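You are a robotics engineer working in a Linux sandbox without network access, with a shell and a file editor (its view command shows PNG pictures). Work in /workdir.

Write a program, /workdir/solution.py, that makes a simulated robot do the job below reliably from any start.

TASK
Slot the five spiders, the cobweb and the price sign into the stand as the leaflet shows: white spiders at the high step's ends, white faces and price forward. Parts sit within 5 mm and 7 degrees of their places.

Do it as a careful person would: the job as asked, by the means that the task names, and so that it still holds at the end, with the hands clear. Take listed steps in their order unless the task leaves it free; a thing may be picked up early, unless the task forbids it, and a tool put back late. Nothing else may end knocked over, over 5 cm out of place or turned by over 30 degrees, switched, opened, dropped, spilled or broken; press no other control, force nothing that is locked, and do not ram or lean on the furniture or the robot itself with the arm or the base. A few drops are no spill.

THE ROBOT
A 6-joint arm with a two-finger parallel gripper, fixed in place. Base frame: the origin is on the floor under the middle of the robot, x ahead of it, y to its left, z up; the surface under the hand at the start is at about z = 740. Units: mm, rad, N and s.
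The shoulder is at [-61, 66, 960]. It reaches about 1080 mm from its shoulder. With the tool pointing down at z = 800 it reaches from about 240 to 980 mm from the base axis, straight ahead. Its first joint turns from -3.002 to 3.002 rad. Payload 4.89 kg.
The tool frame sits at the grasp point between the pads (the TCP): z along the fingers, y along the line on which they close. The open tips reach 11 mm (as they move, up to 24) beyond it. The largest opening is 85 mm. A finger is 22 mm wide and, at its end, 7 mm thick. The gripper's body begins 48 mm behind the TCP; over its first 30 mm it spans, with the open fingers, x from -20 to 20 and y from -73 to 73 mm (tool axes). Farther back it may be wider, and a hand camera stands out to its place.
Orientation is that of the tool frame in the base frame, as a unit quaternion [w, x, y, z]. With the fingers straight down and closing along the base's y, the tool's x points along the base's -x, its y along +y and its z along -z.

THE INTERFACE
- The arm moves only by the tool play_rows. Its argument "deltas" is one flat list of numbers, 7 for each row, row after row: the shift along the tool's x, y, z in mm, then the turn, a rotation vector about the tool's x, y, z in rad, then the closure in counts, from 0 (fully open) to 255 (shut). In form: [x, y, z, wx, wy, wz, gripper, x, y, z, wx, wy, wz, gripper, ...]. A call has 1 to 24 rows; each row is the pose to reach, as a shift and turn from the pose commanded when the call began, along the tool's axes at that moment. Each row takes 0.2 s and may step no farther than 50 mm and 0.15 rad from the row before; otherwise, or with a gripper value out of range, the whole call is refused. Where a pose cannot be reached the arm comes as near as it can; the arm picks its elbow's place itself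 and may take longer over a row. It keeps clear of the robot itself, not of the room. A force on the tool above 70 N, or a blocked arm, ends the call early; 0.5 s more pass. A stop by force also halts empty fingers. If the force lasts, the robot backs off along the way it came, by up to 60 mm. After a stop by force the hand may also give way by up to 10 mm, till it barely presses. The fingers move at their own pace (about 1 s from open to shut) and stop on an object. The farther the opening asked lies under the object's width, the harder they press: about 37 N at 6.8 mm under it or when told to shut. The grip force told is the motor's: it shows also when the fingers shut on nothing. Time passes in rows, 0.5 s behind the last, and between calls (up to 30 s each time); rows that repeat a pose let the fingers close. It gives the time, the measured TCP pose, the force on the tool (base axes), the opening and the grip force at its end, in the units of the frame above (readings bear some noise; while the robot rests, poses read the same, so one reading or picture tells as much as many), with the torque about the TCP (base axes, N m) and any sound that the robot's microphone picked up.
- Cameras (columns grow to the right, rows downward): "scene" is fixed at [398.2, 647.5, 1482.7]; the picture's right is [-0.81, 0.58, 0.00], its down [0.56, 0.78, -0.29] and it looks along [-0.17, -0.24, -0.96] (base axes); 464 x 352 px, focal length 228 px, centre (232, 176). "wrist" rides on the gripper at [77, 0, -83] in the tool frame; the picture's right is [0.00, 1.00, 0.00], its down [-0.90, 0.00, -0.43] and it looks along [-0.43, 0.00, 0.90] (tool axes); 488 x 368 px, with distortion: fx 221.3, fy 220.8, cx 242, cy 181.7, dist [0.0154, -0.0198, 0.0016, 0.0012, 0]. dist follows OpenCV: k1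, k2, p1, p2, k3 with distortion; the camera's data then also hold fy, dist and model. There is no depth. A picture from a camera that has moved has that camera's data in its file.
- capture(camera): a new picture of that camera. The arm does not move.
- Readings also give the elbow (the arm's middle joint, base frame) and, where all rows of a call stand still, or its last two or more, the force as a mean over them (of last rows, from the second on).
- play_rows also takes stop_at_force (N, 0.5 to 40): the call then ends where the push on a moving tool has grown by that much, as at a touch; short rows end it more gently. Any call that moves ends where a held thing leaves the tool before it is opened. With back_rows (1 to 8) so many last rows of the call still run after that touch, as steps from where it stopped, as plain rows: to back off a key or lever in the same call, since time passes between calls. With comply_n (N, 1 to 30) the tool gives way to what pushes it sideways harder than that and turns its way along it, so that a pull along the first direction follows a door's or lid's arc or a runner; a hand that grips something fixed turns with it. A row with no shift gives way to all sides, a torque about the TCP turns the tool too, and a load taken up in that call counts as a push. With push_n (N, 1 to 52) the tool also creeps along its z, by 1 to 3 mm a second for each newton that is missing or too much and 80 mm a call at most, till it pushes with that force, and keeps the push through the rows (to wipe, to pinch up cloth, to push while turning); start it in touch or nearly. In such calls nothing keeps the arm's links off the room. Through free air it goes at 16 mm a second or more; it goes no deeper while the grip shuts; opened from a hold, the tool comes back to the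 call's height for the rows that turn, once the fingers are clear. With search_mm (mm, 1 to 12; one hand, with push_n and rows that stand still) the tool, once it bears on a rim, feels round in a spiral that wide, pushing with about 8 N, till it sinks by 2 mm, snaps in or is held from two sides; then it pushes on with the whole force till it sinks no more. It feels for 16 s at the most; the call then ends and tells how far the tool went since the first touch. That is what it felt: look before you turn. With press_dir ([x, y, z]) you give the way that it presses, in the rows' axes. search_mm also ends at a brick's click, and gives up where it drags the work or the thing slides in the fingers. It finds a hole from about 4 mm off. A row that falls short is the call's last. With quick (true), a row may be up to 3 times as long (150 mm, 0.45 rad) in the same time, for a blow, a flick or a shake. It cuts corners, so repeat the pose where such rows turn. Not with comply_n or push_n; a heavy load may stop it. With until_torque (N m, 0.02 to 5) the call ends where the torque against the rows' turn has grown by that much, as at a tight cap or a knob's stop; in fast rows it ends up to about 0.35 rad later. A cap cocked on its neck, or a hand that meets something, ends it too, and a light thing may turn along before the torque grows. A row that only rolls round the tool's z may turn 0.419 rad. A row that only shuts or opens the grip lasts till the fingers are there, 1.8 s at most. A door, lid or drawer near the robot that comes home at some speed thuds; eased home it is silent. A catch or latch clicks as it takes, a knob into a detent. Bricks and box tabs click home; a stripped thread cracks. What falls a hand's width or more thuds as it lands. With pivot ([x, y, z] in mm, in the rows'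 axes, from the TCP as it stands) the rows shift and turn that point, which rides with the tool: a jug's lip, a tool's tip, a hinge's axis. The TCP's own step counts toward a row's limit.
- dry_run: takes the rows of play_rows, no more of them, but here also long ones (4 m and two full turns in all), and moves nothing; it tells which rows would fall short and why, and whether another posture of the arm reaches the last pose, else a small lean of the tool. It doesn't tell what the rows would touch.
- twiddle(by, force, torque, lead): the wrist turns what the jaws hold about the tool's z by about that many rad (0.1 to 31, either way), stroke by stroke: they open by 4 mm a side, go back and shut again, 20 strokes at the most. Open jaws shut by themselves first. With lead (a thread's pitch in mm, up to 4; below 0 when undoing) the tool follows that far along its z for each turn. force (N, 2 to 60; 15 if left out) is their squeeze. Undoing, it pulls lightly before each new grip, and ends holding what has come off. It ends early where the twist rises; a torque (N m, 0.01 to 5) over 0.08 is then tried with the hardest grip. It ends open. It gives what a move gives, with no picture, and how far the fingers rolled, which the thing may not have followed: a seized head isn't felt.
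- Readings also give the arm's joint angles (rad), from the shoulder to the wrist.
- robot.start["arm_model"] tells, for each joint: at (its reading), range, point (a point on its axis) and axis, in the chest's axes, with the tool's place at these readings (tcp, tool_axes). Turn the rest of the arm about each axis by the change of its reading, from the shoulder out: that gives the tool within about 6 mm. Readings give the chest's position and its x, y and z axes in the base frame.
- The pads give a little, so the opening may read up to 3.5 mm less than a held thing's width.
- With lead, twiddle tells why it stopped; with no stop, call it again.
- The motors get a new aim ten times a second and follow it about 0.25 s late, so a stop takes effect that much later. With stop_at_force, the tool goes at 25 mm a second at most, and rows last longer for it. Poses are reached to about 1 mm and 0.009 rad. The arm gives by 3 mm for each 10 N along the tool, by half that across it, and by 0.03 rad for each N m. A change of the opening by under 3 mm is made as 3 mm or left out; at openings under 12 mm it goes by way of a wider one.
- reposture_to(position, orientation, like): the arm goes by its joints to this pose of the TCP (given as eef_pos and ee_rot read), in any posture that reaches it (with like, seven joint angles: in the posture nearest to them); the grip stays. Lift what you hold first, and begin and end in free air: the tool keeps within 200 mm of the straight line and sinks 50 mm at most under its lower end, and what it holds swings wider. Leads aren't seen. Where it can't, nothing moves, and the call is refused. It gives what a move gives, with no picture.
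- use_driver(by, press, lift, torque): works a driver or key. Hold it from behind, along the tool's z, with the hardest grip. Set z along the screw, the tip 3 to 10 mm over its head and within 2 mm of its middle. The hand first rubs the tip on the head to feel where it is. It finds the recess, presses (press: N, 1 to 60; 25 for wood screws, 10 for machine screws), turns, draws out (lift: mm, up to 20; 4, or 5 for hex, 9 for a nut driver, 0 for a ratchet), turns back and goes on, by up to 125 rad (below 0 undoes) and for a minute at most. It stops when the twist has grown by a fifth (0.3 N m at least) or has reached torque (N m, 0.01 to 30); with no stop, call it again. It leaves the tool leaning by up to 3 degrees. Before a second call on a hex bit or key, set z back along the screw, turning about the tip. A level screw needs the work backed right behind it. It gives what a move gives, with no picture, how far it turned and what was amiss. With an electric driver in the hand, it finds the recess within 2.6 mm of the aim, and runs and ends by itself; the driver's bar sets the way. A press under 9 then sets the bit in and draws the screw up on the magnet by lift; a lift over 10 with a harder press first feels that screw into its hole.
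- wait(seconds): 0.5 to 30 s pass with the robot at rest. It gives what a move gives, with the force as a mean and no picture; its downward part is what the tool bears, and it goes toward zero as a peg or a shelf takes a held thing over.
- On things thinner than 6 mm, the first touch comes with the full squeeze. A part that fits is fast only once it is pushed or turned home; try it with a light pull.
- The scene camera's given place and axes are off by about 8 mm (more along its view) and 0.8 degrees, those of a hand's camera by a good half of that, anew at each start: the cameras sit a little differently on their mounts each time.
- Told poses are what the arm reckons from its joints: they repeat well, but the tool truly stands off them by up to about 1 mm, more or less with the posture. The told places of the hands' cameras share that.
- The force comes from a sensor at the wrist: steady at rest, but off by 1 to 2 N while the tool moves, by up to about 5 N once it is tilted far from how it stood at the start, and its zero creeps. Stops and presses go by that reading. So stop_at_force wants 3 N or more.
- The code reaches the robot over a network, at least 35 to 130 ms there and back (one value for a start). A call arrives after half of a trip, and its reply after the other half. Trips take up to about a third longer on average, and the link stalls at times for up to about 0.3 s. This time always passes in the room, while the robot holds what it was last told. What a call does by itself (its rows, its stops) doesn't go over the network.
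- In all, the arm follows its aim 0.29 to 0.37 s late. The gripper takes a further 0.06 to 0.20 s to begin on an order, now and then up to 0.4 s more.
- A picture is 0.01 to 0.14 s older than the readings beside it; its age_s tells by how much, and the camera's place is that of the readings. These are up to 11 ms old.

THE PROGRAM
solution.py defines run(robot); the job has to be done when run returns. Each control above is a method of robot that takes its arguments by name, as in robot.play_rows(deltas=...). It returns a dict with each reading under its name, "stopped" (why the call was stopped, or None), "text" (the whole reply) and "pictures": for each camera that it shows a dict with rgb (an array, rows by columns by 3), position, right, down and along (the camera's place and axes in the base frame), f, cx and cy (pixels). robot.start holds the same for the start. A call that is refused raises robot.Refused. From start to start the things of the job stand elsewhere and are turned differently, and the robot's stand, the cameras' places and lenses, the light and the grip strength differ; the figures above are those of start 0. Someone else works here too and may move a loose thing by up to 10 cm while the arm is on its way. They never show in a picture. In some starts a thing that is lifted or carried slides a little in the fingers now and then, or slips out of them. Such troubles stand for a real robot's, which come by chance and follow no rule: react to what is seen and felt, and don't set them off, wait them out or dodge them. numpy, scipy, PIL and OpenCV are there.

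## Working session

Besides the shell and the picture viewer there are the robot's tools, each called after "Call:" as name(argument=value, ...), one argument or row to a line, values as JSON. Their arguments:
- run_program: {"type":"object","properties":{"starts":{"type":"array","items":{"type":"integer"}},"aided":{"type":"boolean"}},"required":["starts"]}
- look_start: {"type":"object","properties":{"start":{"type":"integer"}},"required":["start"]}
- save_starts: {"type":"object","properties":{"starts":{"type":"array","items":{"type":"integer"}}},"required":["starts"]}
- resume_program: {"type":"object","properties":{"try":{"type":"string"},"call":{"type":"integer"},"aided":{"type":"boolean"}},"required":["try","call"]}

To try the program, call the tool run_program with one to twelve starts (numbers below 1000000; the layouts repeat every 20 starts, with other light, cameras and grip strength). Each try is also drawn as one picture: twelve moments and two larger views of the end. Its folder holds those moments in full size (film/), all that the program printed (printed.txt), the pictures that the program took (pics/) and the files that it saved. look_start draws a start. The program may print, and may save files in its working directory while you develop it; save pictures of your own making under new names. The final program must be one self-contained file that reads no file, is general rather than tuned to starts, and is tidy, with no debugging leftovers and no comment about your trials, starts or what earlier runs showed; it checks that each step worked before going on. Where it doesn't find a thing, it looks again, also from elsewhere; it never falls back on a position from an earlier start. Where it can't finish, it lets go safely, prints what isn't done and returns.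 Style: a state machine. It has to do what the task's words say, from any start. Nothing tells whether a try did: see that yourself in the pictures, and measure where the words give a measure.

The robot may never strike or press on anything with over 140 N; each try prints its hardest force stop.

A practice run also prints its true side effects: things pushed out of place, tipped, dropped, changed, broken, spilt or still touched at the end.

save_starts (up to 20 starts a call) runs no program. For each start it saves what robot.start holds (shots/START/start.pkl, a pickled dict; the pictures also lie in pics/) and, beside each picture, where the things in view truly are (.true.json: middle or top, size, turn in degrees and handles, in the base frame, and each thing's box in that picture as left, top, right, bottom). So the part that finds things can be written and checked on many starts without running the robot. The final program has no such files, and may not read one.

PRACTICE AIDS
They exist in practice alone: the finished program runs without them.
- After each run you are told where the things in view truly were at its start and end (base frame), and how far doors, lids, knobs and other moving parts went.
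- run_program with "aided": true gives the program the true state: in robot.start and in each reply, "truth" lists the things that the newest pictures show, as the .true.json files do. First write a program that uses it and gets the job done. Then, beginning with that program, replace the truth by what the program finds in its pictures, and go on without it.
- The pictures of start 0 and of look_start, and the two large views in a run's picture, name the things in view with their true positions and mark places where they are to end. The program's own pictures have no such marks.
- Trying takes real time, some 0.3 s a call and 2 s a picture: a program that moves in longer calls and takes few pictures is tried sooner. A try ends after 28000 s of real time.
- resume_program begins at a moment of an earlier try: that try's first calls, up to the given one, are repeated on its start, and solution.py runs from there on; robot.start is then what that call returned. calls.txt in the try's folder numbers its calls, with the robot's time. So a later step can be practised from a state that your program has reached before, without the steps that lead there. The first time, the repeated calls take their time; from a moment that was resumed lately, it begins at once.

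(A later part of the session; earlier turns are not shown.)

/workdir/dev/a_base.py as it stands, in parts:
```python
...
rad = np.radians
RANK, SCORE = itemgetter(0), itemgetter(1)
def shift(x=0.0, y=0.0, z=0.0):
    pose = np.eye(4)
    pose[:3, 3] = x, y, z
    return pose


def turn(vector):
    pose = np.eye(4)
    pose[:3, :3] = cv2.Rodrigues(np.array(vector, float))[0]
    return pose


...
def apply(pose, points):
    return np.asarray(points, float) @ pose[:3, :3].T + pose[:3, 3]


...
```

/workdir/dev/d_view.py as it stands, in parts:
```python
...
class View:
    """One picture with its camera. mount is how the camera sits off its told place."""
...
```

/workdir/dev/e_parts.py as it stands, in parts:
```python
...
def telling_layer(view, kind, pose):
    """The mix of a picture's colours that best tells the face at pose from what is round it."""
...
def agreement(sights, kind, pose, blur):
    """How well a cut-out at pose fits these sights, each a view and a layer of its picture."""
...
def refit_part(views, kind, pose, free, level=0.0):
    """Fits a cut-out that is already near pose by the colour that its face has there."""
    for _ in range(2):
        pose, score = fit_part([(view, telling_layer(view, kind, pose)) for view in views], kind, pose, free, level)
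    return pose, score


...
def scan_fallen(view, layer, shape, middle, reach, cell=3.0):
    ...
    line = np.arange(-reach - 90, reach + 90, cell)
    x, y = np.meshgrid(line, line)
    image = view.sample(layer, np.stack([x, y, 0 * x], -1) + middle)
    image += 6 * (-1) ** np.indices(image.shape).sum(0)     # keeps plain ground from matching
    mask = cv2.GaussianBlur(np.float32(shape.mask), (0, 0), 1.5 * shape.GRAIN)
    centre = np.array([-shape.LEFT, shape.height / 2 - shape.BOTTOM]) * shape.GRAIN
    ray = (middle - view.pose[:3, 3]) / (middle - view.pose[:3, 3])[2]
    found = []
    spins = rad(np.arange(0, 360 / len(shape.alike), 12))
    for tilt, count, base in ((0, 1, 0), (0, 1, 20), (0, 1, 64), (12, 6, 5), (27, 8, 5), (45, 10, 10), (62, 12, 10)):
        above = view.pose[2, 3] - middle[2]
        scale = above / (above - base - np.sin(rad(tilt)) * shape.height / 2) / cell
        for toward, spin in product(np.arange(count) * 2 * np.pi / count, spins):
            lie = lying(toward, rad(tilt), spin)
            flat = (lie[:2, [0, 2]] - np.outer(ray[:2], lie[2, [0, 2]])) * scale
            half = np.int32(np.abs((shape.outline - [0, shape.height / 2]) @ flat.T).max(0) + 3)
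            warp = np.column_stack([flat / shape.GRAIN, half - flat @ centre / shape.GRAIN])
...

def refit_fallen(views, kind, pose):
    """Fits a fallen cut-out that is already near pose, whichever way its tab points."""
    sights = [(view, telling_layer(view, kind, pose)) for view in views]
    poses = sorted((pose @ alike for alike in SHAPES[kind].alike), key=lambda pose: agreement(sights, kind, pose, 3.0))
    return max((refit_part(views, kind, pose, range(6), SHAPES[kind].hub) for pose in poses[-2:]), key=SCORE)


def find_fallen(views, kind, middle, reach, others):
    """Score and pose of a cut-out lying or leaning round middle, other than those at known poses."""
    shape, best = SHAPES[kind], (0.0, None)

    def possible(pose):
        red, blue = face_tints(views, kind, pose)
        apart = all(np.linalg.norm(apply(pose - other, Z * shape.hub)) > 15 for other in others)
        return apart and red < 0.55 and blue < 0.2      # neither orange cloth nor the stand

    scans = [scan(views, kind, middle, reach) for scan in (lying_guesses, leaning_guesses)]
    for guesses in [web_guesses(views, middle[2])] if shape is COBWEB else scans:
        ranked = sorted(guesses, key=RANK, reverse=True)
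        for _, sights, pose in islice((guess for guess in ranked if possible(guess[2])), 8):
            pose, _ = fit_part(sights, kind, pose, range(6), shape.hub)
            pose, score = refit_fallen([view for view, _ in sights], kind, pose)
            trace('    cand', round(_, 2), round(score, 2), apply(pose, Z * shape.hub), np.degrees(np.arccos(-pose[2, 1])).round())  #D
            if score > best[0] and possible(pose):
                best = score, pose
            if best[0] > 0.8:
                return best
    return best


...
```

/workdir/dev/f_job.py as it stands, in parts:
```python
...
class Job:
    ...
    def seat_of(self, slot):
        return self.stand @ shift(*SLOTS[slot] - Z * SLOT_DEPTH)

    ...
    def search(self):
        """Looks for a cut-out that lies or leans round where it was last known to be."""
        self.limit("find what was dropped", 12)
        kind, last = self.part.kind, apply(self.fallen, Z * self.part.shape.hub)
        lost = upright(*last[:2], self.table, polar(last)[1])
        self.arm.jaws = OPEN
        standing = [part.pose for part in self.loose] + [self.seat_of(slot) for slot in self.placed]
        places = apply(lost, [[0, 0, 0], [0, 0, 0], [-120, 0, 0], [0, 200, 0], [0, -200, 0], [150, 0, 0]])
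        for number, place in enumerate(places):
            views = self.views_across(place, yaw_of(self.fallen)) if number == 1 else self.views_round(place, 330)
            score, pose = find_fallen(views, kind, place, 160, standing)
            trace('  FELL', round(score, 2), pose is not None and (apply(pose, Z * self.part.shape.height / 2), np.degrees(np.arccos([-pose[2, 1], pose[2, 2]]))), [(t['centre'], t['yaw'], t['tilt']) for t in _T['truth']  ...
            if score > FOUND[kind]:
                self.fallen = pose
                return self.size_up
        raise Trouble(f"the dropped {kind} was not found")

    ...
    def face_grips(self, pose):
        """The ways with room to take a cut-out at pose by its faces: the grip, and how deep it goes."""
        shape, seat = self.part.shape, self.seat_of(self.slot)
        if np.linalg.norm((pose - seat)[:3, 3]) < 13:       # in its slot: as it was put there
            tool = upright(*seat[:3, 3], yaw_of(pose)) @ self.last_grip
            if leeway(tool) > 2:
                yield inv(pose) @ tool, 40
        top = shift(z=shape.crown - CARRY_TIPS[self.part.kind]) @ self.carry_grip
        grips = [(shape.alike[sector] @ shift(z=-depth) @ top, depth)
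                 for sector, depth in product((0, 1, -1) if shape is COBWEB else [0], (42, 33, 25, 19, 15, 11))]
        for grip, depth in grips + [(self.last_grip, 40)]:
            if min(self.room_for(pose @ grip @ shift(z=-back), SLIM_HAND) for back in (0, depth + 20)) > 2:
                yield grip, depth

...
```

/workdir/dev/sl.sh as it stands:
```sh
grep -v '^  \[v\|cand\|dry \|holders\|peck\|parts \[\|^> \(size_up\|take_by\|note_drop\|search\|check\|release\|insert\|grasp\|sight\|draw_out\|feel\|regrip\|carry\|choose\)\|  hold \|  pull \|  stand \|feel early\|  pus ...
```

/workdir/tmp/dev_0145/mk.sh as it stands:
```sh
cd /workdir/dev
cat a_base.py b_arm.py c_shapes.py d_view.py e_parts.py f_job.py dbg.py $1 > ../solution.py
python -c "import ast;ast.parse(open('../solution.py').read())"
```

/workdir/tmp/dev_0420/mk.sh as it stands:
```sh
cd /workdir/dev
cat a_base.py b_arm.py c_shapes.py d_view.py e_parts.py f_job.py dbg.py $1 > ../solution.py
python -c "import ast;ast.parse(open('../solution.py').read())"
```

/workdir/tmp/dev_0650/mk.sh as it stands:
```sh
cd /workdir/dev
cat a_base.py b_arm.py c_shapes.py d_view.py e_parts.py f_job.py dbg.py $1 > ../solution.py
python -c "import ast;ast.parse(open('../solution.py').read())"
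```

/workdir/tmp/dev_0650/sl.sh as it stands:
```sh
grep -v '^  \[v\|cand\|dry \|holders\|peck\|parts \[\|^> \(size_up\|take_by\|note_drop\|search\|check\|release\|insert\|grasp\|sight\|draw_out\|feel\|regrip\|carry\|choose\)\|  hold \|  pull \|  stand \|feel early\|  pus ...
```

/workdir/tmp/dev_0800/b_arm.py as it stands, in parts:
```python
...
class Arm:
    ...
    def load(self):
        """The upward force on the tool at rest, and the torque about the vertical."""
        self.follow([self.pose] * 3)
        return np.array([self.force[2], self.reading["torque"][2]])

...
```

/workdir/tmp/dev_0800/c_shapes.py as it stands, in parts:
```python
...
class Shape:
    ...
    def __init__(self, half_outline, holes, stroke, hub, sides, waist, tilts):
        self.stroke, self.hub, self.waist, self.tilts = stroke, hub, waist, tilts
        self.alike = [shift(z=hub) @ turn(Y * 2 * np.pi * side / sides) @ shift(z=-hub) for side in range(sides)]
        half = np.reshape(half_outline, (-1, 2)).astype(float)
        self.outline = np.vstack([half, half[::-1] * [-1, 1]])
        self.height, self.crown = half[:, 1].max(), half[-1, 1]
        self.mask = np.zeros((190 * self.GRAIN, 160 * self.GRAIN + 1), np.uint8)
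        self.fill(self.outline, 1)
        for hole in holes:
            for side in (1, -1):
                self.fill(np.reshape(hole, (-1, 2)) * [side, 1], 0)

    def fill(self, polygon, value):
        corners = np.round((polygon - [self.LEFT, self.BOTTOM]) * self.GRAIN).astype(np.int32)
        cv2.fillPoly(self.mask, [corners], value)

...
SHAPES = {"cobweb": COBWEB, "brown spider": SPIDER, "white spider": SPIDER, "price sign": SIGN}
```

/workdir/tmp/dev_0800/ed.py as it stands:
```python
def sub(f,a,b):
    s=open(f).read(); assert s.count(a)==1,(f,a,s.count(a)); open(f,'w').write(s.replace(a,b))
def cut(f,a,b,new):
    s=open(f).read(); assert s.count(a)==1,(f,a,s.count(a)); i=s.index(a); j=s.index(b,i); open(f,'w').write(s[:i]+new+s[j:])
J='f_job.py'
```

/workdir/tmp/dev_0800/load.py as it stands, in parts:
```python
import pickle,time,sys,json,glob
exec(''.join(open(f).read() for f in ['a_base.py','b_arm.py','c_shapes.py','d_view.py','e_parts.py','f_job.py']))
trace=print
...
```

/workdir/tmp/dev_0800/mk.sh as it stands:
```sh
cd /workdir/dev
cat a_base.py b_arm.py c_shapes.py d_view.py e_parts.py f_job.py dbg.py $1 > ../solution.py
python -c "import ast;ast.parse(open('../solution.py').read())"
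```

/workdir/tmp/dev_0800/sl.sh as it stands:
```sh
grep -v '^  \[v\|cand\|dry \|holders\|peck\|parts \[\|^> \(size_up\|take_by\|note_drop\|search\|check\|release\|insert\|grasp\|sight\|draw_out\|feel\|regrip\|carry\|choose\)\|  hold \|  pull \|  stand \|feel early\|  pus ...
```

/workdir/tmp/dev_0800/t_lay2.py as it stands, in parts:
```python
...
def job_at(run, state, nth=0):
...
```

```bash
cd /workdir/dev; grep -n "alike\|sides" *.py | grep -v "^t_"; cat > /tmp/e1.py <<'EOF'
from ed import *
C='c_shapes.py'; E='e_parts.py'
sub(C,'''        self.stroke, self.hub, self.waist, self.tilts = stroke, hub, waist, tilts
        self.alike = [shift(z=hub) @ turn(Y * 2 * np.pi * side / sides) @ shift(z=-hub) for side in range(sides)]
''','''        self.stroke, self.hub, self.sides, self.waist, self.tilts = stroke, hub, sides, waist, tilts
''')
sub(C,'''    def fill(self, polygon, value):''','''    def spun(self, angle):
        """A turn in the cut-out's plane, about its hub."""
        return shift(z=self.hub) @ turn(Y * angle) @ shift(z=-self.hub)

    def fill(self, polygon, value):''')
sub(E,'360 / len(shape.alike)','360 / shape.sides')
sub(J,'shape.alike[sector] @','shape.spun(sector * np.pi / 4) @')
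cut(E,'def refit_fallen(','def find_fallen(','''def refit_fallen(views, kind, pose):
    """Fits a fallen cut-out that is already near pose, whichever way its tab points."""
    shape, sights = SHAPES[kind], [(view, telling_layer(view, kind, pose)) for view in views]
    poses = [pose @ shape.spun(angle) for angle in rad(range(0, 360, 15))]
    scores = np.array([agreement(sights, kind, pose, 3.0) for pose in poses])
    best = np.argsort(-scores * (scores == maximum_filter1d(scores, 3, mode="wrap")))[:2]
    return max((refit_part(views, kind, poses[number], range(6), shape.hub) for number in best), key=SCORE)


''')
sub(E,'''    """Score and pose of a cut-out lying or leaning round middle, other than those at known poses."""''','''    """Score and pose of a cut-out lying or leaning round middle, other than those with their hubs at others."""''')
sub(E,'''all(np.linalg.norm(apply(pose - other, Z * shape.hub)) > 15 for other in others)''','''all(np.linalg.norm(apply(pose, Z * shape.hub) - other) > 15 for other in others)''')
sub(J,'''        standing = [part.pose for part in self.loose] + [self.seat_of(slot) for slot in self.placed]
''','''        standing = [apply(part.pose, Z * part.shape.hub) for part in self.loose]
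        standing += [apply(self.seat_of(slot), Z * SHAPES[placed].hub) for slot, placed in self.placed.items()]
''')
EOF
PYTHONPATH=. python /tmp/e1.py; cat > t_q.py <<'EOF'
__name__='x'
exec(open('t_lay2.py').read())
import re,os
trace=lambda *a:None
# replay every size_up of recent runs
for log in sorted(glob.glob('../runs/0[5-6]*/log.txt')):
    run=log.split('/')[2]; ls=open(log).read().split('\n'); n=-1
    for i,l in enumerate(ls):
        if l.startswith('> size_up '):
            n+=1; vs=[]; old=None
            for m in ls[i+1:]:
                if m.startswith('>'): break
                if re.match(r'\s+\[v\d+\]',m): vs.append(int(m.strip()[2:-1]))
                if m.startswith('  close'): old=float(m.split()[1])
            if not vs or old is None: continue
            j=job_at(run,'size_up',n)
            if not (j.part.kind=='price sign' or (hash(run)+n)%6==0): continue
            views=[]
            for k in vs:
                d=pickle.load(open(f'../runs/{run}/v%03d.pkl'%k,'rb')); views.append(View(d['pic'],d['mount']))
            t=time.time(); p,s=refit_fallen(views,j.part.kind,j.fallen)
            print(run,n,j.part.kind,old,round(s,2),round(time.time()-t,1),'<<<' if s<old-0.02 else '+' if s>old+0.02 else '',flush=True)
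EOF
timeout 500 python t_q.py
```

```text
c_shapes.py:19:    about the height hub by a whole turn over sides. waist is a width and its height, where it
c_shapes.py:26:    def __init__(self, half_outline, holes, stroke, hub, sides, waist, tilts):
c_shapes.py:28:        self.alike = [shift(z=hub) @ turn(Y * 2 * np.pi * side / sides) @ shift(z=-hub) for side in range(sides)]
c_shapes.py:82:    stroke=30, hub=50, sides=1, waist=(66, 42.8), tilts=(45, 37, 53, 30, 60, -60, 120, -120, -135))
c_shapes.py:84:               web_holes(), stroke=8, hub=98.5, sides=8, waist=(40, 4),
c_shapes.py:87:             stroke=60, hub=33, sides=2, waist=(58, 35),
d_view.py:186:    """Fits the camera's mount and the stand's pose to slots seen from many sides.
e_parts.py:181:    spins = rad(np.arange(0, 360 / len(shape.alike), 12))
e_parts.py:266:    poses = sorted((pose @ alike for alike in SHAPES[kind].alike), key=lambda pose: agreement(sights, kind, pose, 3.0))
f_job.py:7:ALIKE_BEHIND = ("cobweb", "brown spider")      # these look the same from both sides
f_job.py:578:        """Pictures of a place from above, from three sides."""
f_job.py:649:        grips = [(shape.alike[sector] @ shift(z=-depth) @ top, depth)
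050_start1015 2 white spider 0.93 0.93 2.1 
050_start1015 8 white spider 0.98 0.98 1.0 
051_start1015 2 white spider 0.98 0.98 0.8 
052_start1015 3 white spider 0.97 0.97 1.1 
053_start1034 1 brown spider 0.98 0.98 1.7 
054_start200 0 brown spider 0.98 0.98 1.2 
054_start200 6 brown spider 0.98 0.98 0.8 
054_start201 1 brown spider 0.97 0.97 0.9 
054_start203 2 white spider 0.95 0.95 1.7 
054_start203 8 white spider 0.96 0.96 1.3 
054_start205 1 price sign 0.61 0.61 1.2 
054_start205 2 price sign 0.72 0.72 0.8 
054_start205 3 price sign 0.83 0.83 0.6 
054_start205 4 price sign 0.79 0.79 0.6 
054_start205 5 price sign 0.47 0.47 0.5 
054_start205 7 price sign 0.67 0.71 0.7 +
054_start205 8 price sign 0.75 0.75 0.4 
054_start205 9 price sign 0.73 0.73 0.6 
054_start206 0 white spider 0.95 0.95 1.1 
054_start206 1 price sign 0.93 0.93 0.7 
054_start206 2 price sign 0.94 0.94 0.7 
054_start206 3 price sign 0.96 0.96 0.7 
054_start207 1 white spider 0.95 0.95 1.3 
054_start209 1 cobweb 0.95 0.95 1.1 
054_start209 5 price sign 0.98 0.98 1.3 
054_start209 6 price sign 0.98 0.98 1.4 
054_start209 7 price sign 0.82 0.98 1.5 +
054_start209 8 price sign 0.84 0.98 1.4 +
054_start209 9 price sign 0.98 0.98 1.2 
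054_start210 2 white spider 0.98 0.98 1.2 
054_start210 8 white spider 0.91 0.91 1.2 
054_start210 9 price sign 0.98 0.98 0.7 
057_start211 2 price sign 0.99 0.99 0.7 
057_start212 1 brown spider 0.94 0.94 1.5 
057_start212 7 brown spider 0.98 0.98 1.2 
057_start212 13 brown spider 0.98 0.98 1.2 
057_start212 19 brown spider 0.98 0.98 1.1 
057_start213 2 white spider 0.98 0.98 1.1 
057_start214 0 brown spider 0.94 0.94 1.3 
057_start215 1 white spider 0.94 0.94 1.1 
057_start215 7 brown spider 0.98 0.98 1.2 
057_start215 9 price sign 0.94 0.94 0.7 
057_start215 10 price sign 0.83 0.96 0.8 +
057_start215 11 price sign 0.96 0.96 0.6 
057_start215 12 price sign 0.95 0.95 0.8 
057_start215 13 price sign 0.96 0.96 0.8 
057_start215 14 price sign 0.97 0.97 0.7 
057_start217 2 brown spider 0.95 0.95 1.1 
057_start217 8 brown spider 0.95 0.95 1.1 
057_start217 11 price sign 0.95 0.95 0.7 
057_start217 12 price sign 0.96 0.96 0.7 
057_start217 14 brown spider 0.68 0.97 1.3 +
057_start219 0 brown spider 0.97 0.97 1.1 
057_start224 3 price sign 0.85 0.88 0.7 +
059_start224 0 price sign 0.87 0.87 0.7 
059_start224 1 price sign 0.9 0.9 0.8 
059_start224 2 price sign 0.9 0.9 0.7 
059_start224 3 price sign 0.89 0.89 0.8 
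059_start224 4 price sign 0.87 0.87 0.9 
062_start1051 1 white spider 0.98 0.98 1.3 
063_start1065 0 price sign 0.92 0.92 0.6 
063_start1065 1 price sign 0.81 0.94 0.7 +
063_start1065 2 price sign 0.81 0.94 0.7 +
063_start1065 3 price sign 0.8 0.94 0.7 +
063_start1065 4 price sign 0.8 0.93 0.8 +
063_start1065 5 price sign 0.79 0.94 0.8 +
063_start1065 6 price sign 0.81 0.94 0.7 +
063_start1065 7 price sign 0.8 0.94 0.7 +
063_start1065 8 price sign 0.94 0.94 0.6 
063_start1065 9 price sign 0.8 0.95 0.8 +
063_start1065 10 price sign 0.95 0.95 0.6 
```

```bash
cd /workdir/dev; cat e_drop2.py; sh mk.sh e_drop2.py
```

```text
PATIENCE = 1
_INJECT = dict(seed=1, far=0.45, n=2, again=0.35)
_carry, _travel = Job.carry, Job.travel
def _rng(self):
    if 'rng' not in _T: _T['rng'] = np.random.default_rng([int(abs(v) * 10) for v in self.stand[:2, 3]] + [_INJECT['seed'], _calls[0]])
    return _T['rng']
def _drop(self, path, rng, far):
    up = sum(np.linalg.norm((p - path[0])[:2, 3]) < 1 for p in path)
    n = int(rng.uniform(up + 1, len(path) - 2)) if rng.random() < far else int(rng.uniform(min(4, up), up + 2))
    self.arm.follow(path[:max(n, 1)])
    self.arm.move(shift(*rng.normal(0, 2.5, 2)) @ self.arm.pose @ turn(rng.normal(0, 0.03, 3)))
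    self.arm.set_jaws(jaws_for(min(85, self.arm.reading['finger_gap'] + 16))); self.arm.follow([self.arm.pose] * 3)
    raise Dropped('injected')
def carry(self):
    rng = _rng(self)
    if 'plan' not in self.__dict__: self.plan = [int(s) for s in rng.permutation(7)[:_INJECT['n']]]
    if self.slot in self.plan:
        self.plan.remove(self.slot)
        _drop(self, self.route(self.rest() @ shift(z=100) @ self.grip), rng, _INJECT['far'])
    return _carry(self)
Job.carry = carry
def travel(self, *goals):
    if self.fallen is not None and self.arm.holding and self.arm.reading['finger_gap'] > 20 and _rng(self).random() < _INJECT['again']:
        path = self.route(goals[0])
        if path: _drop(self, path, _rng(self), 0.7)
    return _travel(self, *goals)
Job.travel = travel
_todo = Job.todo
Job.todo = lambda self: [] if self.__dict__.get('plan') == [] and self.slot in self.placed and not self.waiting else _todo(self)
```

Call:
run_program(
  starts=[225,226,227,228,229,230,231,232],
  aided=true,
)

```text
start 225: the program ran to its end; ended at 1832 s after 974 calls; force stops 0; side effects: none; picture: runs/064_start225/film.png
truly, at the start (base frame, mm): stepped display stand middle [331.0, 401.0, 772.0], turned -146.0 degrees; brown display spider middle [6.0, 639.0, 803.0], turned -44.0 degrees; brown display spider middle [448.0, 202.0, 803.0], turned -51.0 degrees; brown display spider middle [541.0, 278.0, 803.0], turned -51.0 degrees; white display spider middle [48.0, 682.0, 803.0], turned -44.0 degrees; white display spider middle [494.0, 240.0, 803.0], turned -51.0 degrees; cobweb cutout middle [88.0, 723.0, 836.0], turned -44.0 degrees; price sign middle [401.0, 165.0, 782.0], turned -51.0 degrees; spider and price board middle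 [471.0, 221.0, 751.0], turned -51.0 degrees; orange t-shirt middle [713.0, 415.0, 772.0], its own corners (two of the hem, then the upper outer ends) [[661.0, 356.0, 741.0], [705.0, 413.0, 741.0], [818.0, 381.0, 741.0], [620.0, 431.0, 741.0]], the middle of its top edge [788.0, 459.0, 745.0], 21% lying open; folded orange t-shirt middle [682.0, 67.0, 771.0], turned -44.0 degrees; folded orange t-shirt middle [686.0, 77.0, 750.0], turned -46.0 degrees
truly, at the end (base frame, mm): stepped display stand middle [331.0, 401.0, 772.0], turned -146.0 degrees; brown display spider middle [6.0, 639.0, 803.0], turned -44.0 degrees; brown display spider middle [448.0, 202.0, 803.0], turned -51.0 degrees; brown display spider middle [339.0, 390.0, 844.0], turned -146.0 degrees; white display spider middle [225.0, 312.0, 844.0], turned -145.0 degrees; white display spider middle [453.0, 468.0, 844.0], turned -146.0 degrees; cobweb cutout middle [362.0, 357.0, 877.0], turned -146.0 degrees; price sign middle [401.0, 165.0, 782.0], turned -51.0 degrees; spider and price board middle [471.0, 221.0, 751.0], turned -51.0 degrees; spider and cobweb board middle [27.0, 660.0, 751.0], turned -44.0 degrees
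carry: injected
lay_down: injected
carry: injected
stand_up: injected
pinch: it slipped out of the fingers
stand_up: it slipped out of the fingers
stand_up: it slipped out of the fingers
stand_up: it slipped out of the fingers
stand_up: it slipped out of the fingers
stand_up: injected
stand_up: injected
stand_up: it slipped out of the fingers
All seven cut-outs are in their slots.

start 226: the program ran to its end; ended at 1124 s after 628 calls; force stops 0; side effects: none; picture: runs/064_start226/film.png
truly, at the start (base frame, mm): stepped display stand middle [510.0, 456.0, 772.0], turned -48.0 degrees; brown display spider middle [227.0, 631.0, 803.0], turned -32.0 degrees; brown display spider middle [663.0, 117.0, 803.0], turned -44.0 degrees; brown display spider middle [747.0, 203.0, 803.0], turned -44.0 degrees; white display spider middle [259.0, 681.0, 803.0], turned -32.0 degrees; white display spider middle [705.0, 160.0, 803.0], turned -44.0 degrees; cobweb cutout middle [290.0, 730.0, 836.0], turned -32.0 degrees; price sign middle [621.0, 74.0, 782.0], turned -44.0 degrees; spider and price board middle [684.0, 138.0, 751.0], turned -44.0 degrees
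truly, at the end (base frame, mm): stepped display stand middle [510.0, 456.0, 772.0], turned -48.0 degrees; brown display spider middle [409.0, 506.0, 799.0], turned -48.0 degrees; brown display spider middle [548.0, 349.0, 799.0], turned -48.0 degrees; brown display spider middle [520.0, 465.0, 844.0], turned -49.0 degrees; white display spider middle [428.0, 568.0, 844.0], turned -48.0 degrees; white display spider middle [612.0, 362.0, 844.0], turned -48.0 degrees; cobweb cutout middle [550.0, 491.0, 877.0], turned -48.0 degrees; price sign middle [622.0, 75.0, 782.0], turned -44.0 degrees; spider and price board middle [685.0, 140.0, 751.0], turned -44.0 degrees
carry: it slipped out of the fingers
carry: injected
carry: injected
stand_up: it slipped out of the fingers
stand_up: it slipped out of the fingers
stand_up: injected
lay_down: injected
All seven cut-outs are in their slots.

start 227: the program ran to its end; ended at 1046 s after 529 calls; force stops 0; side effects: none; picture: runs/064_start227/film.png
truly, at the start (base frame, mm): stepped display stand middle [410.0, 505.0, 772.0], turned 102.0 degrees; brown display spider middle [158.0, 706.0, 803.0], turned -40.0 degrees; brown display spider middle [621.0, 185.0, 803.0], turned -47.0 degrees; brown display spider middle [708.0, 267.0, 803.0], turned -47.0 degrees; white display spider middle [196.0, 752.0, 803.0], turned -40.0 degrees; white display spider middle [665.0, 226.0, 803.0], turned -47.0 degrees; cobweb cutout middle [233.0, 797.0, 836.0], turned -40.0 degrees; price sign middle [578.0, 144.0, 782.0], turned -47.0 degrees; spider and cobweb board middle [177.0, 729.0, 751.0], turned -40.0 degrees; dust cap middle [88.0, 880.0, 760.0], turned -45.0 degrees
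truly, at the end (base frame, mm): stepped display stand middle [410.0, 505.0, 772.0], turned 102.0 degrees; brown display spider middle [397.0, 502.0, 844.0], turned 102.0 degrees; brown display spider middle [473.0, 411.0, 799.0], turned -78.0 degrees; white display spider middle [368.0, 637.0, 844.0], turned 102.0 degrees; white display spider middle [425.0, 368.0, 844.0], turned 102.0 degrees; cobweb cutout middle [358.0, 494.0, 877.0], turned 102.0 degrees; price sign middle [576.0, 142.0, 782.0], turned -47.0 degrees; spider and price board middle [641.0, 204.0, 751.0], turned -47.0 degrees; spider leaflet middle [650.0, 752.0, 873.0], turned -52.0 degrees; orange t-shirt middle [855.0, 415.0, 772.0], its own corners (two of the hem, then the upper outer ends) [[802.0, 356.0, 741.0], [847.0, 413.0, 741.0], [959.0, 381.0, 741.0], [762.0, 431.0, 741.0]], the middle of its top edge [930.0, 459.0, 745.0], 21% lying open
carry: injected
stand_up: injected
stand_up: injected
carry: injected
All seven cut-outs are in their slots.

start 228: the program ran to its end; ended at 817 s after 462 calls; force stops 0; side effects: none; picture: runs/064_start228/film.png
truly, at the start (base frame, mm): stepped display stand middle [408.0, 556.0, 772.0], turned 78.0 degrees; brown display spider middle [172.0, 723.0, 803.0], turned -39.0 degrees; brown display spider middle [624.0, 228.0, 803.0], turned -54.0 degrees; brown display spider middle [722.0, 298.0, 803.0], turned -54.0 degrees; white display spider middle [210.0, 770.0, 803.0], turned -39.0 degrees; white display spider middle [673.0, 263.0, 803.0], turned -54.0 degrees; cobweb cutout middle [247.0, 814.0, 836.0], turned -39.0 degrees
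truly, at the end (base frame, mm): stepped display stand middle [408.0, 556.0, 772.0], turned 78.0 degrees; brown display spider middle [394.0, 559.0, 844.0], turned 78.0 degrees; brown display spider middle [427.0, 444.0, 799.0], turned 78.0 degrees; brown display spider middle [470.0, 651.0, 799.0], turned 78.0 degrees; white display spider middle [365.0, 424.0, 844.0], turned 78.0 degrees; white display spider middle [422.0, 694.0, 844.0], turned 78.0 degrees; cobweb cutout middle [355.0, 568.0, 877.0], turned 78.0 degrees; price sign middle [449.0, 547.0, 778.0], turned 78.0 degrees; spider leaflet middle [673.0, 787.0, 873.0], turned -44.0 degrees; spider and price board middle [651.0, 247.0, 751.0], turned -54.0 degrees; orange t-shirt middle [890.0, 451.0, 772.0], its own corners (two of the hem, then the upper outer ends) [[838.0, 391.0, 741.0], [882.0, 449.0, 741.0], [994.0, 416.0, 741.0], [797.0, 466.0, 741.0]], the middle of its top edge [965.0, 494.0, 745.0], 21% lying open
carry: injected
carry: injected
All seven cut-outs are in their slots.

start 229: the program ran to its end; ended at 1613 s after 840 calls; force stops 0; side effects: lh spacer was pushed out of place; picture: runs/064_start229/film.png
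truly, at the start (base frame, mm): stepped display stand middle [290.0, 418.0, 772.0], turned -6.0 degrees; brown display spider middle [6.0, 629.0, 803.0], turned -50.0 degrees; brown display spider middle [490.0, 163.0, 803.0], turned -47.0 degrees; brown display spider middle [577.0, 246.0, 803.0], turned -47.0 degrees; white display spider middle [52.0, 668.0, 803.0], turned -50.0 degrees; white display spider middle [533.0, 204.0, 803.0], turned -47.0 degrees; cobweb cutout middle [97.0, 705.0, 836.0], turned -50.0 degrees; price sign middle [446.0, 122.0, 782.0], turned -47.0 degrees; spider leaflet middle [489.0, 722.0, 873.0], turned -53.0 degrees; spider and cobweb board middle [29.0, 649.0, 751.0], turned -50.0 degrees
truly, at the end (base frame, mm): stepped display stand middle [290.0, 418.0, 772.0], turned -6.0 degrees; brown display spider middle [390.0, 365.0, 799.0], turned 174.0 degrees; brown display spider middle [291.0, 432.0, 844.0], turned 174.0 degrees; brown display spider middle [181.0, 388.0, 799.0], turned -6.0 degrees; white display spider middle [155.0, 447.0, 844.0], turned -6.0 degrees; white display spider middle [428.0, 417.0, 844.0], turned -6.0 degrees; cobweb cutout middle [296.0, 472.0, 877.0], turned 174.0 degrees; price sign middle [448.0, 123.0, 782.0], turned -46.0 degrees; spider and price board middle [513.0, 185.0, 751.0], turned -46.0 degrees; orange t-shirt middle [749.0, 380.0, 772.0], its own corners (two of the hem, then the upper outer ends) [[696.0, 321.0, 741.0], [741.0, 378.0, 741.0], [853.0, 345.0, 741.0], [656.0, 396.0, 741.0]], the middle of its top edge [824.0, 423.0, 745.0], 21% lying open
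carry: injected
carry: injected
All seven cut-outs are in their slots.

start 230: the program ran to its end; ended at 663 s after 379 calls; force stops 0; side effects: none; picture: runs/064_start230/film.png
truly, at the start (base frame, mm): stepped display stand middle [476.0, 168.0, 772.0], turned -147.0 degrees; brown display spider middle [395.0, 519.0, 803.0], turned -94.0 degrees; brown display spider middle [456.0, -189.0, 803.0], turned -71.0 degrees; brown display spider middle [569.0, -150.0, 803.0], turned -71.0 degrees; white display spider middle [455.0, 515.0, 803.0], turned -94.0 degrees; white display spider middle [512.0, -169.0, 803.0], turned -71.0 degrees; cobweb cutout middle [513.0, 511.0, 836.0], turned -94.0 degrees; price sign middle [399.0, -208.0, 782.0], turned -71.0 degrees; spider leaflet middle [816.0, 175.0, 873.0], turned -95.0 degrees; spider and price board middle [484.0, -179.0, 751.0], turned -71.0 degrees
truly, at the end (base frame, mm): stepped display stand middle [476.0, 168.0, 772.0], turned -147.0 degrees; brown display spider middle [483.0, 156.0, 844.0], turned -147.0 degrees; brown display spider middle [453.0, -190.0, 803.0], turned -71.0 degrees; brown display spider middle [541.0, 261.0, 799.0], turned -146.0 degrees; white display spider middle [599.0, 232.0, 844.0], turned -147.0 degrees; white display spider middle [368.0, 81.0, 844.0], turned -146.0 degrees; cobweb cutout middle [506.0, 123.0, 877.0], turned -147.0 degrees; spider and cobweb board middle [425.0, 517.0, 751.0], turned -94.0 degrees; spider leaflet middle [816.0, 175.0, 873.0], turned -95.0 degrees; dust cap middle [535.0, 660.0, 760.0], turned -90.0 degrees; focus lens middle [600.0, 660.0, 763.0], turned -90.0 degrees; air nozzle middle [665.0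, 660.0, 775.0], turned -90.0 degrees
carry: injected
carry: injected
carry: it slipped out of the fingers
All seven cut-outs are in their slots.

start 231: the program ran to its end; ended at 2479 s after 1176 calls; force stops 0; side effects: none; picture: runs/064_start231/film.png
truly, at the start (base frame, mm): stepped display stand middle [561.0, 499.0, 772.0], turned -39.0 degrees; brown display spider middle [212.0, 619.0, 803.0], turned -28.0 degrees; brown display spider middle [742.0, 184.0, 803.0], turned -39.0 degrees; brown display spider middle [818.0, 278.0, 803.0], turned -39.0 degrees; white display spider middle [240.0, 672.0, 803.0], turned -28.0 degrees; white display spider middle [780.0, 231.0, 803.0], turned -39.0 degrees; cobweb cutout middle [267.0, 723.0, 836.0], turned -28.0 degrees; price sign middle [705.0, 138.0, 782.0], turned -39.0 degrees
truly, at the end (base frame, mm): stepped display stand middle [561.0, 499.0, 772.0], turned -39.0 degrees; brown display spider middle [212.0, 620.0, 803.0], turned -28.0 degrees; brown display spider middle [818.0, 278.0, 803.0], turned -39.0 degrees; white display spider middle [240.0, 672.0, 803.0], turned -28.0 degrees; cobweb cutout middle [494.0, 423.0, 756.0], turned 130.0 degrees; spider leaflet middle [798.0, 690.0, 873.0], turned -64.0 degrees; spider and price board middle [761.0, 208.0, 751.0], turned -39.0 degrees; spider and cobweb board middle [226.0, 646.0, 751.0], turned -28.0 degrees
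carry: injected
carry: it slipped out of the fingers
carry: it slipped out of the fingers
search: too many tries to find what was dropped
search: too many tries to find what was dropped
Not done: no cobweb is in slot 1.
Not done: no brown spider is in slot 2.
Not done: no white spider is in slot 3.
Not done: no white spider is in slot 4.
Not done: no brown spider is in slot 5.
Not done: no brown spider is in slot 6.
Not done: no price sign is in slot 7.

start 232: the program ran to its end; ended at 1534 s after 730 calls; force stops 0; side effects: sp white1 on the floor; picture: runs/064_start232/film.png
truly, at the start (base frame, mm): stepped display stand middle [387.0, 426.0, 772.0], turned -172.0 degrees; brown display spider middle [151.0, 647.0, 803.0], turned -57.0 degrees; brown display spider middle [553.0, 150.0, 803.0], turned -74.0 degrees; brown display spider middle [668.0, 183.0, 803.0], turned -74.0 degrees; white display spider middle [201.0, 680.0, 803.0], turned -57.0 degrees; white display spider middle [611.0, 166.0, 803.0], turned -74.0 degrees; cobweb cutout middle [249.0, 711.0, 836.0], turned -57.0 degrees; price sign middle [495.0, 133.0, 782.0], turned -74.0 degrees; spider and price board middle [582.0, 158.0, 751.0], turned -74.0 degrees; spider leaflet middle [603.0, 719.0, 873.0], turned -38.0 degrees; orange t-shirt middle [855.0, 345.0, 772.0], its own corners (two of the hem, then the upper outer ends) [[802.0, 285.0, 741.0], [847.0, 343.0, 741.0], [959.0, 310.0, 741.0], [762.0, 360.0, 741.0]], the middle of its top edge [930.0, 388.0, 745.0], 21% lying open
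truly, at the end (base frame, mm): stepped display stand middle [387.0, 426.0, 772.0], turned -172.0 degrees; brown display spider middle [151.0, 647.0, 803.0], turned -57.0 degrees; brown display spider middle [389.0, 412.0, 844.0], turned -172.0 degrees; brown display spider middle [668.0, 183.0, 803.0], turned -74.0 degrees; white display spider middle [201.0, 680.0, 803.0], turned -57.0 degrees; cobweb cutout middle [395.0, 369.0, 877.0], turned -172.0 degrees; price sign middle [496.0, 133.0, 782.0], turned -74.0 degrees; spider leaflet middle [603.0, 719.0, 873.0], turned -38.0 degrees; spider and cobweb board middle [176.0, 663.0, 751.0], turned -57.0 degrees
carry: injected
lay_down: it slipped out of the fingers
stand_up: it slipped out of the fingers
carry: it slipped out of the fingers
stand_up: it slipped out of the fingers
search: the dropped white spider was not found
search: the dropped white spider was not found
Not done: no white spider is in slot 3.
Not done: no white spider is in slot 4.
Not done: no brown spider is in slot 5.
Not done: no brown spider is in slot 6.
Not done: no price sign is in slot 7.
```

```bash
cd /workdir; W=170 sh dev/sl.sh 064_start231 | head -90
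```

```text
> find_stand None t 0.0 call 0
> calibrate_camera None t 4.5 call 5
cal 5 28 0.11 [-2.116371128441634, 5.197321417358459, -2.124658546231046, 0.004999553785913943, 0.006854275294122499, -0.0005503966406430584, 560.3508370811184, 499.53630
> survey None t 36.5 call 26
 chose cobweb [267.7 723.92] [ 0. 41.7 64. ] [ 0. 0. 98.] [180. -0. 0.] roll [-1.54 -1.85 -1.85]
DROP cobweb carry 179.2 moved [ 187.12 -106.18 147.41]
 FELL 0.92 (([411.21, 521.83, 774.89]), ([ 24.94, 114.94])) [([411.0, 521.0, 776.0], -13.0, 155)]
 close 0.88 [ 0.13 -0.39 -0.2 0.06 0.09 -0.28] tilt [ 24.88 114.88] middle [410.96 521.87 775.4 ]
> pinch 0 t 240.8 call 107
 rooms [15. 15. 18. 18. 14. 14. 20. 20. 23. 23. 22.]
 lays [23, 23, 23, 23]
 down [ 0.07 0.91 0.54 0.09 -0.14 0.05] [90. 60. 0.] [ 0. -1.8 -1.3]
 pinched 36.0 16.8 [ 0.1 -1.7 -1.5]
> lay_down 0 t 282.8 call 133
 lays [23, 23, 23, 23]
 propped [ -0.26 -18.91 13.12 -0.25 0. 0.33] [-0.3 -0.4 0. ] T [-0.3 -0.7 0.5] yaw -179.3 tilt 144 h 98.0
 FELL 0.93 (([632.48, 590.21, 779.11]), ([29.52, 60.48])) [([633.0, 590.0, 781.0], -38.0, 151)]
 close 0.91 [ 0.26 -0.57 -0.06 -0.01 -0.17 -0.23] tilt [29.52 60.49] middle [632.67 590.47 779.57]
> pinch 0 t 371.9 call 171
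 rooms [ 2. 2. -35. -35. -103. -103. -174. -174. -239. -239. -294.]
 lays [23, 23, 23, 23]
 down [-0.38 -2.94 -1.2 0.18 -0.38 0.02] [90. 60. 0.] [-0.7 -0.4 0.4]
 pinched 30.4 0.0 [-0.2 -0.6 0.7]
 FELL 0.91 (([631.25, 590.48, 779.81]), ([29.37, 60.67])) [([631.0, 589.0, 781.0], -37.0, 151)]
 close 0.91 [-0.46 0.08 0.59 0.29 0.09 0.46] tilt [29.64 60.39] middle [631.31 590. 780.37]
> pinch 0 t 472.2 call 215
 rooms [ 2. 2. -34. -34. -102. -102. -173. -173. -238. -238. -292.]
 lays [23, 23, 23, 23]
 down [ 0.52 0.58 -0.45 0.07 0.02 -0.12] [-90. -60. 0.] [-0.5 0. 0.9]
 pinched 36.0 16.7 [-0.2 -0.1 3.3]
> lay_down 0 t 497.5 call 230
 lays [23, 23, 23, 23]
 propped [ 0.19 -0.2 -0.53 -0.18 -0.03 -0.07] [-1. -0.1 1.1] T [ 1.5 7.3 -0.3] yaw 179.7 tilt 150 h 85.0
 FELL 0.93 (([627.92, 586.2 , 781.02]), ([30.81, 59.19])) [([628.0, 586.0, 783.0], -39.0, 149)]
 close 0.91 [ 0.11 -0.56 0.19 0.25 -0.05 -0.24] tilt [31.05 58.95] middle [628.08 586.46 781.91]
 by faces 15 [180. -0. 0.]
DROP cobweb carry 600.9 moved [403.17 -83.94 111.33]
 FELL 0.91 (([603.36, 556.52, 805.15]), ([ 0.39, 89.93])) [([604.0, 555.0, 806.0], -39.0, 180)]
 close 0.94 [-0.72 -0.02 0.33 0.14 -0.01 0.19] tilt [ 0.28 89.79] middle [603.71 555.81 805.36]
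> pinch 0 t 661.4 call 305
 rooms [ 7. 24. 2. 20. 2. 23. -5. -5. -79. -79. -149.]
 lays [23, 23, 23, 23]
 down [-1.04 1.44 -0.19 -0.06 -0.15 0.09] [-90. -60. 0.] [-0.6 -1.3 -0.5]
 pinched 36.0 17.0 [-1. -1.6 -0.9]
> lay_down 0 t 690.4 call 325
 lays [23, 23, 23, 23]
 propped [ 0.87 -0.82 0.22 0.28 0.03 0.01] [-1.1 -0.8 1.1] T [-1. -0.3 1.2] yaw 179.7 tilt 144 h 100.0
 FELL 0.94 (([625.27, 582.15, 782.81]), ([32.21, 57.79])) [([626.0, 582.0, 784.0], -39.0, 148)]
 close 0.91 [ 0.15 -0.63 -0.02 0.09 -0.1 -0.3 ] tilt [32.3 57.7] middle [625.52 582.49 783.44]
 by faces 19 [180. -0. 0.]
DROP cobweb carry 808.2 moved [ 302.46 -213. 143.39]
 FELL 0.94 (([496.92, 427.18, 754.3 ]), ([ 9.31, 99.15])) [([497.0, 427.0, 756.0], 130.0, 10)]
 close 0.91 [ 0.44 -1.6 0.01 -0.15 -0.05 -0.37] tilt [ 9.53 99.31] middle [496.53 427.29 755.67]
> pinch 0 t 871.0 call 401
 rooms [-5. 2. -3. 0. -2. 6. -3. 0. -4. 0. 0.]
 lays []
 lays [23, 23, 23, 23]
 down [ 0.26 -27.98 1.04 0.34 -0.13 -0.14] [-90. -60. 0.] [-1.5 -3.3 -1.5]
 pinched 30.4 0.2 [-1.8 -2.3 -0.3]
 FELL 0.93 (([496.9 , 427.23, 755.46]), ([ 8.04, 97.84])) [([497.0, 427.0, 756.0], 130.0, 10)]
 close 0.92 [ 0.46 -2.49 0.14 -1.51 -0.13 -0.35] tilt [ 9.59 99.35] middle [496.62 427.33 755.77]
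> pinch 0 t 960.3 call 444
 rooms [-5. 1. -3. 0. -2. 6. -2. 0. -4. 0. 0.]
 lays []
 lays [23, 23, 23, 23]
 down [ 0.24 -28.15 0.79 0.05 0.26 -0.3 ] [-90. -60. 0.] [-2. -2.1 -1.8]
 pinched 30.4 0.2 [-1.5 -2.3 -0.2]
 FELL 0.92 (([496.98, 427.3 , 755.59]), ([ 8. , 97.79])) [([497.0, 427.0, 756.0], 130.0, 10)]
 close 0.91 [ 0.43 -2.61 0.29 -1.67 -0.14 -0.31] tilt [ 9.69 99.47] middle [496.62 427.3 755.76]
> pinch 0 t 1048.6 call 487
 rooms [-5. 1. -3. 0. -2. 6. -2. 0. -4. 0. 0.]
 lays []
 lays [23, 23, 23, 23]
 down [ -0.86 -27.66 0.94 0.08 0.16 -0.16] [-90. -60. 0.] [-1.5 -2.6 -1.5]
 pinched 30.4 0.6 [-1.3 -1.9 -0.4]
 FELL 0.92 (([497.02, 427.15, 755.69]), ([ 8.13, 97.95])) [([497.0, 427.0, 756.0], 130.0, 10)]
 close 0.91 [ 0.61 -2.31 0.23 -1.48 -0.13 -0.35] tilt [ 9.66 99.44] middle [496.57 427.34 755.85]
> pinch 0 t 1136.1 call 530
> drag 0 t 1136.1 call 530
 drags -20 [-0.71 -0.71 0. ] 130 42
 on it [ 0.13 0.51 -1.46 0. -0.11 0. ] [-0.8 -1.2 1.4]
 dragged [-30.63 -30.59 -5.84] [-0.1 -0.1 1.4]
 dragged [-60.13 -60.69 -13.34] [1.4 1.2 5.2]
 dragged [-91.93 -91.69 -13.24] [1. 1.1 3.5]
 FELL 0.93 (([496.08, 426.32, 754.68]), ([ 9.23, 99.08])) [([496.0, 426.0, 756.0], 130.0, 10)]
 close 0.91 [ 0.4 -1.03 -0.09 -0.12 -0.12 -0.42] tilt [ 9.43 99.2 ] middle [495.91 426.46 755.55]
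> pinch 0 t 1232.3 call 566
 rooms [-5. 2. -3. 0. -2. 6. -2. 0. -4. 0. 0.]
 lays []
 lays [23, 23, 23, 23]
```

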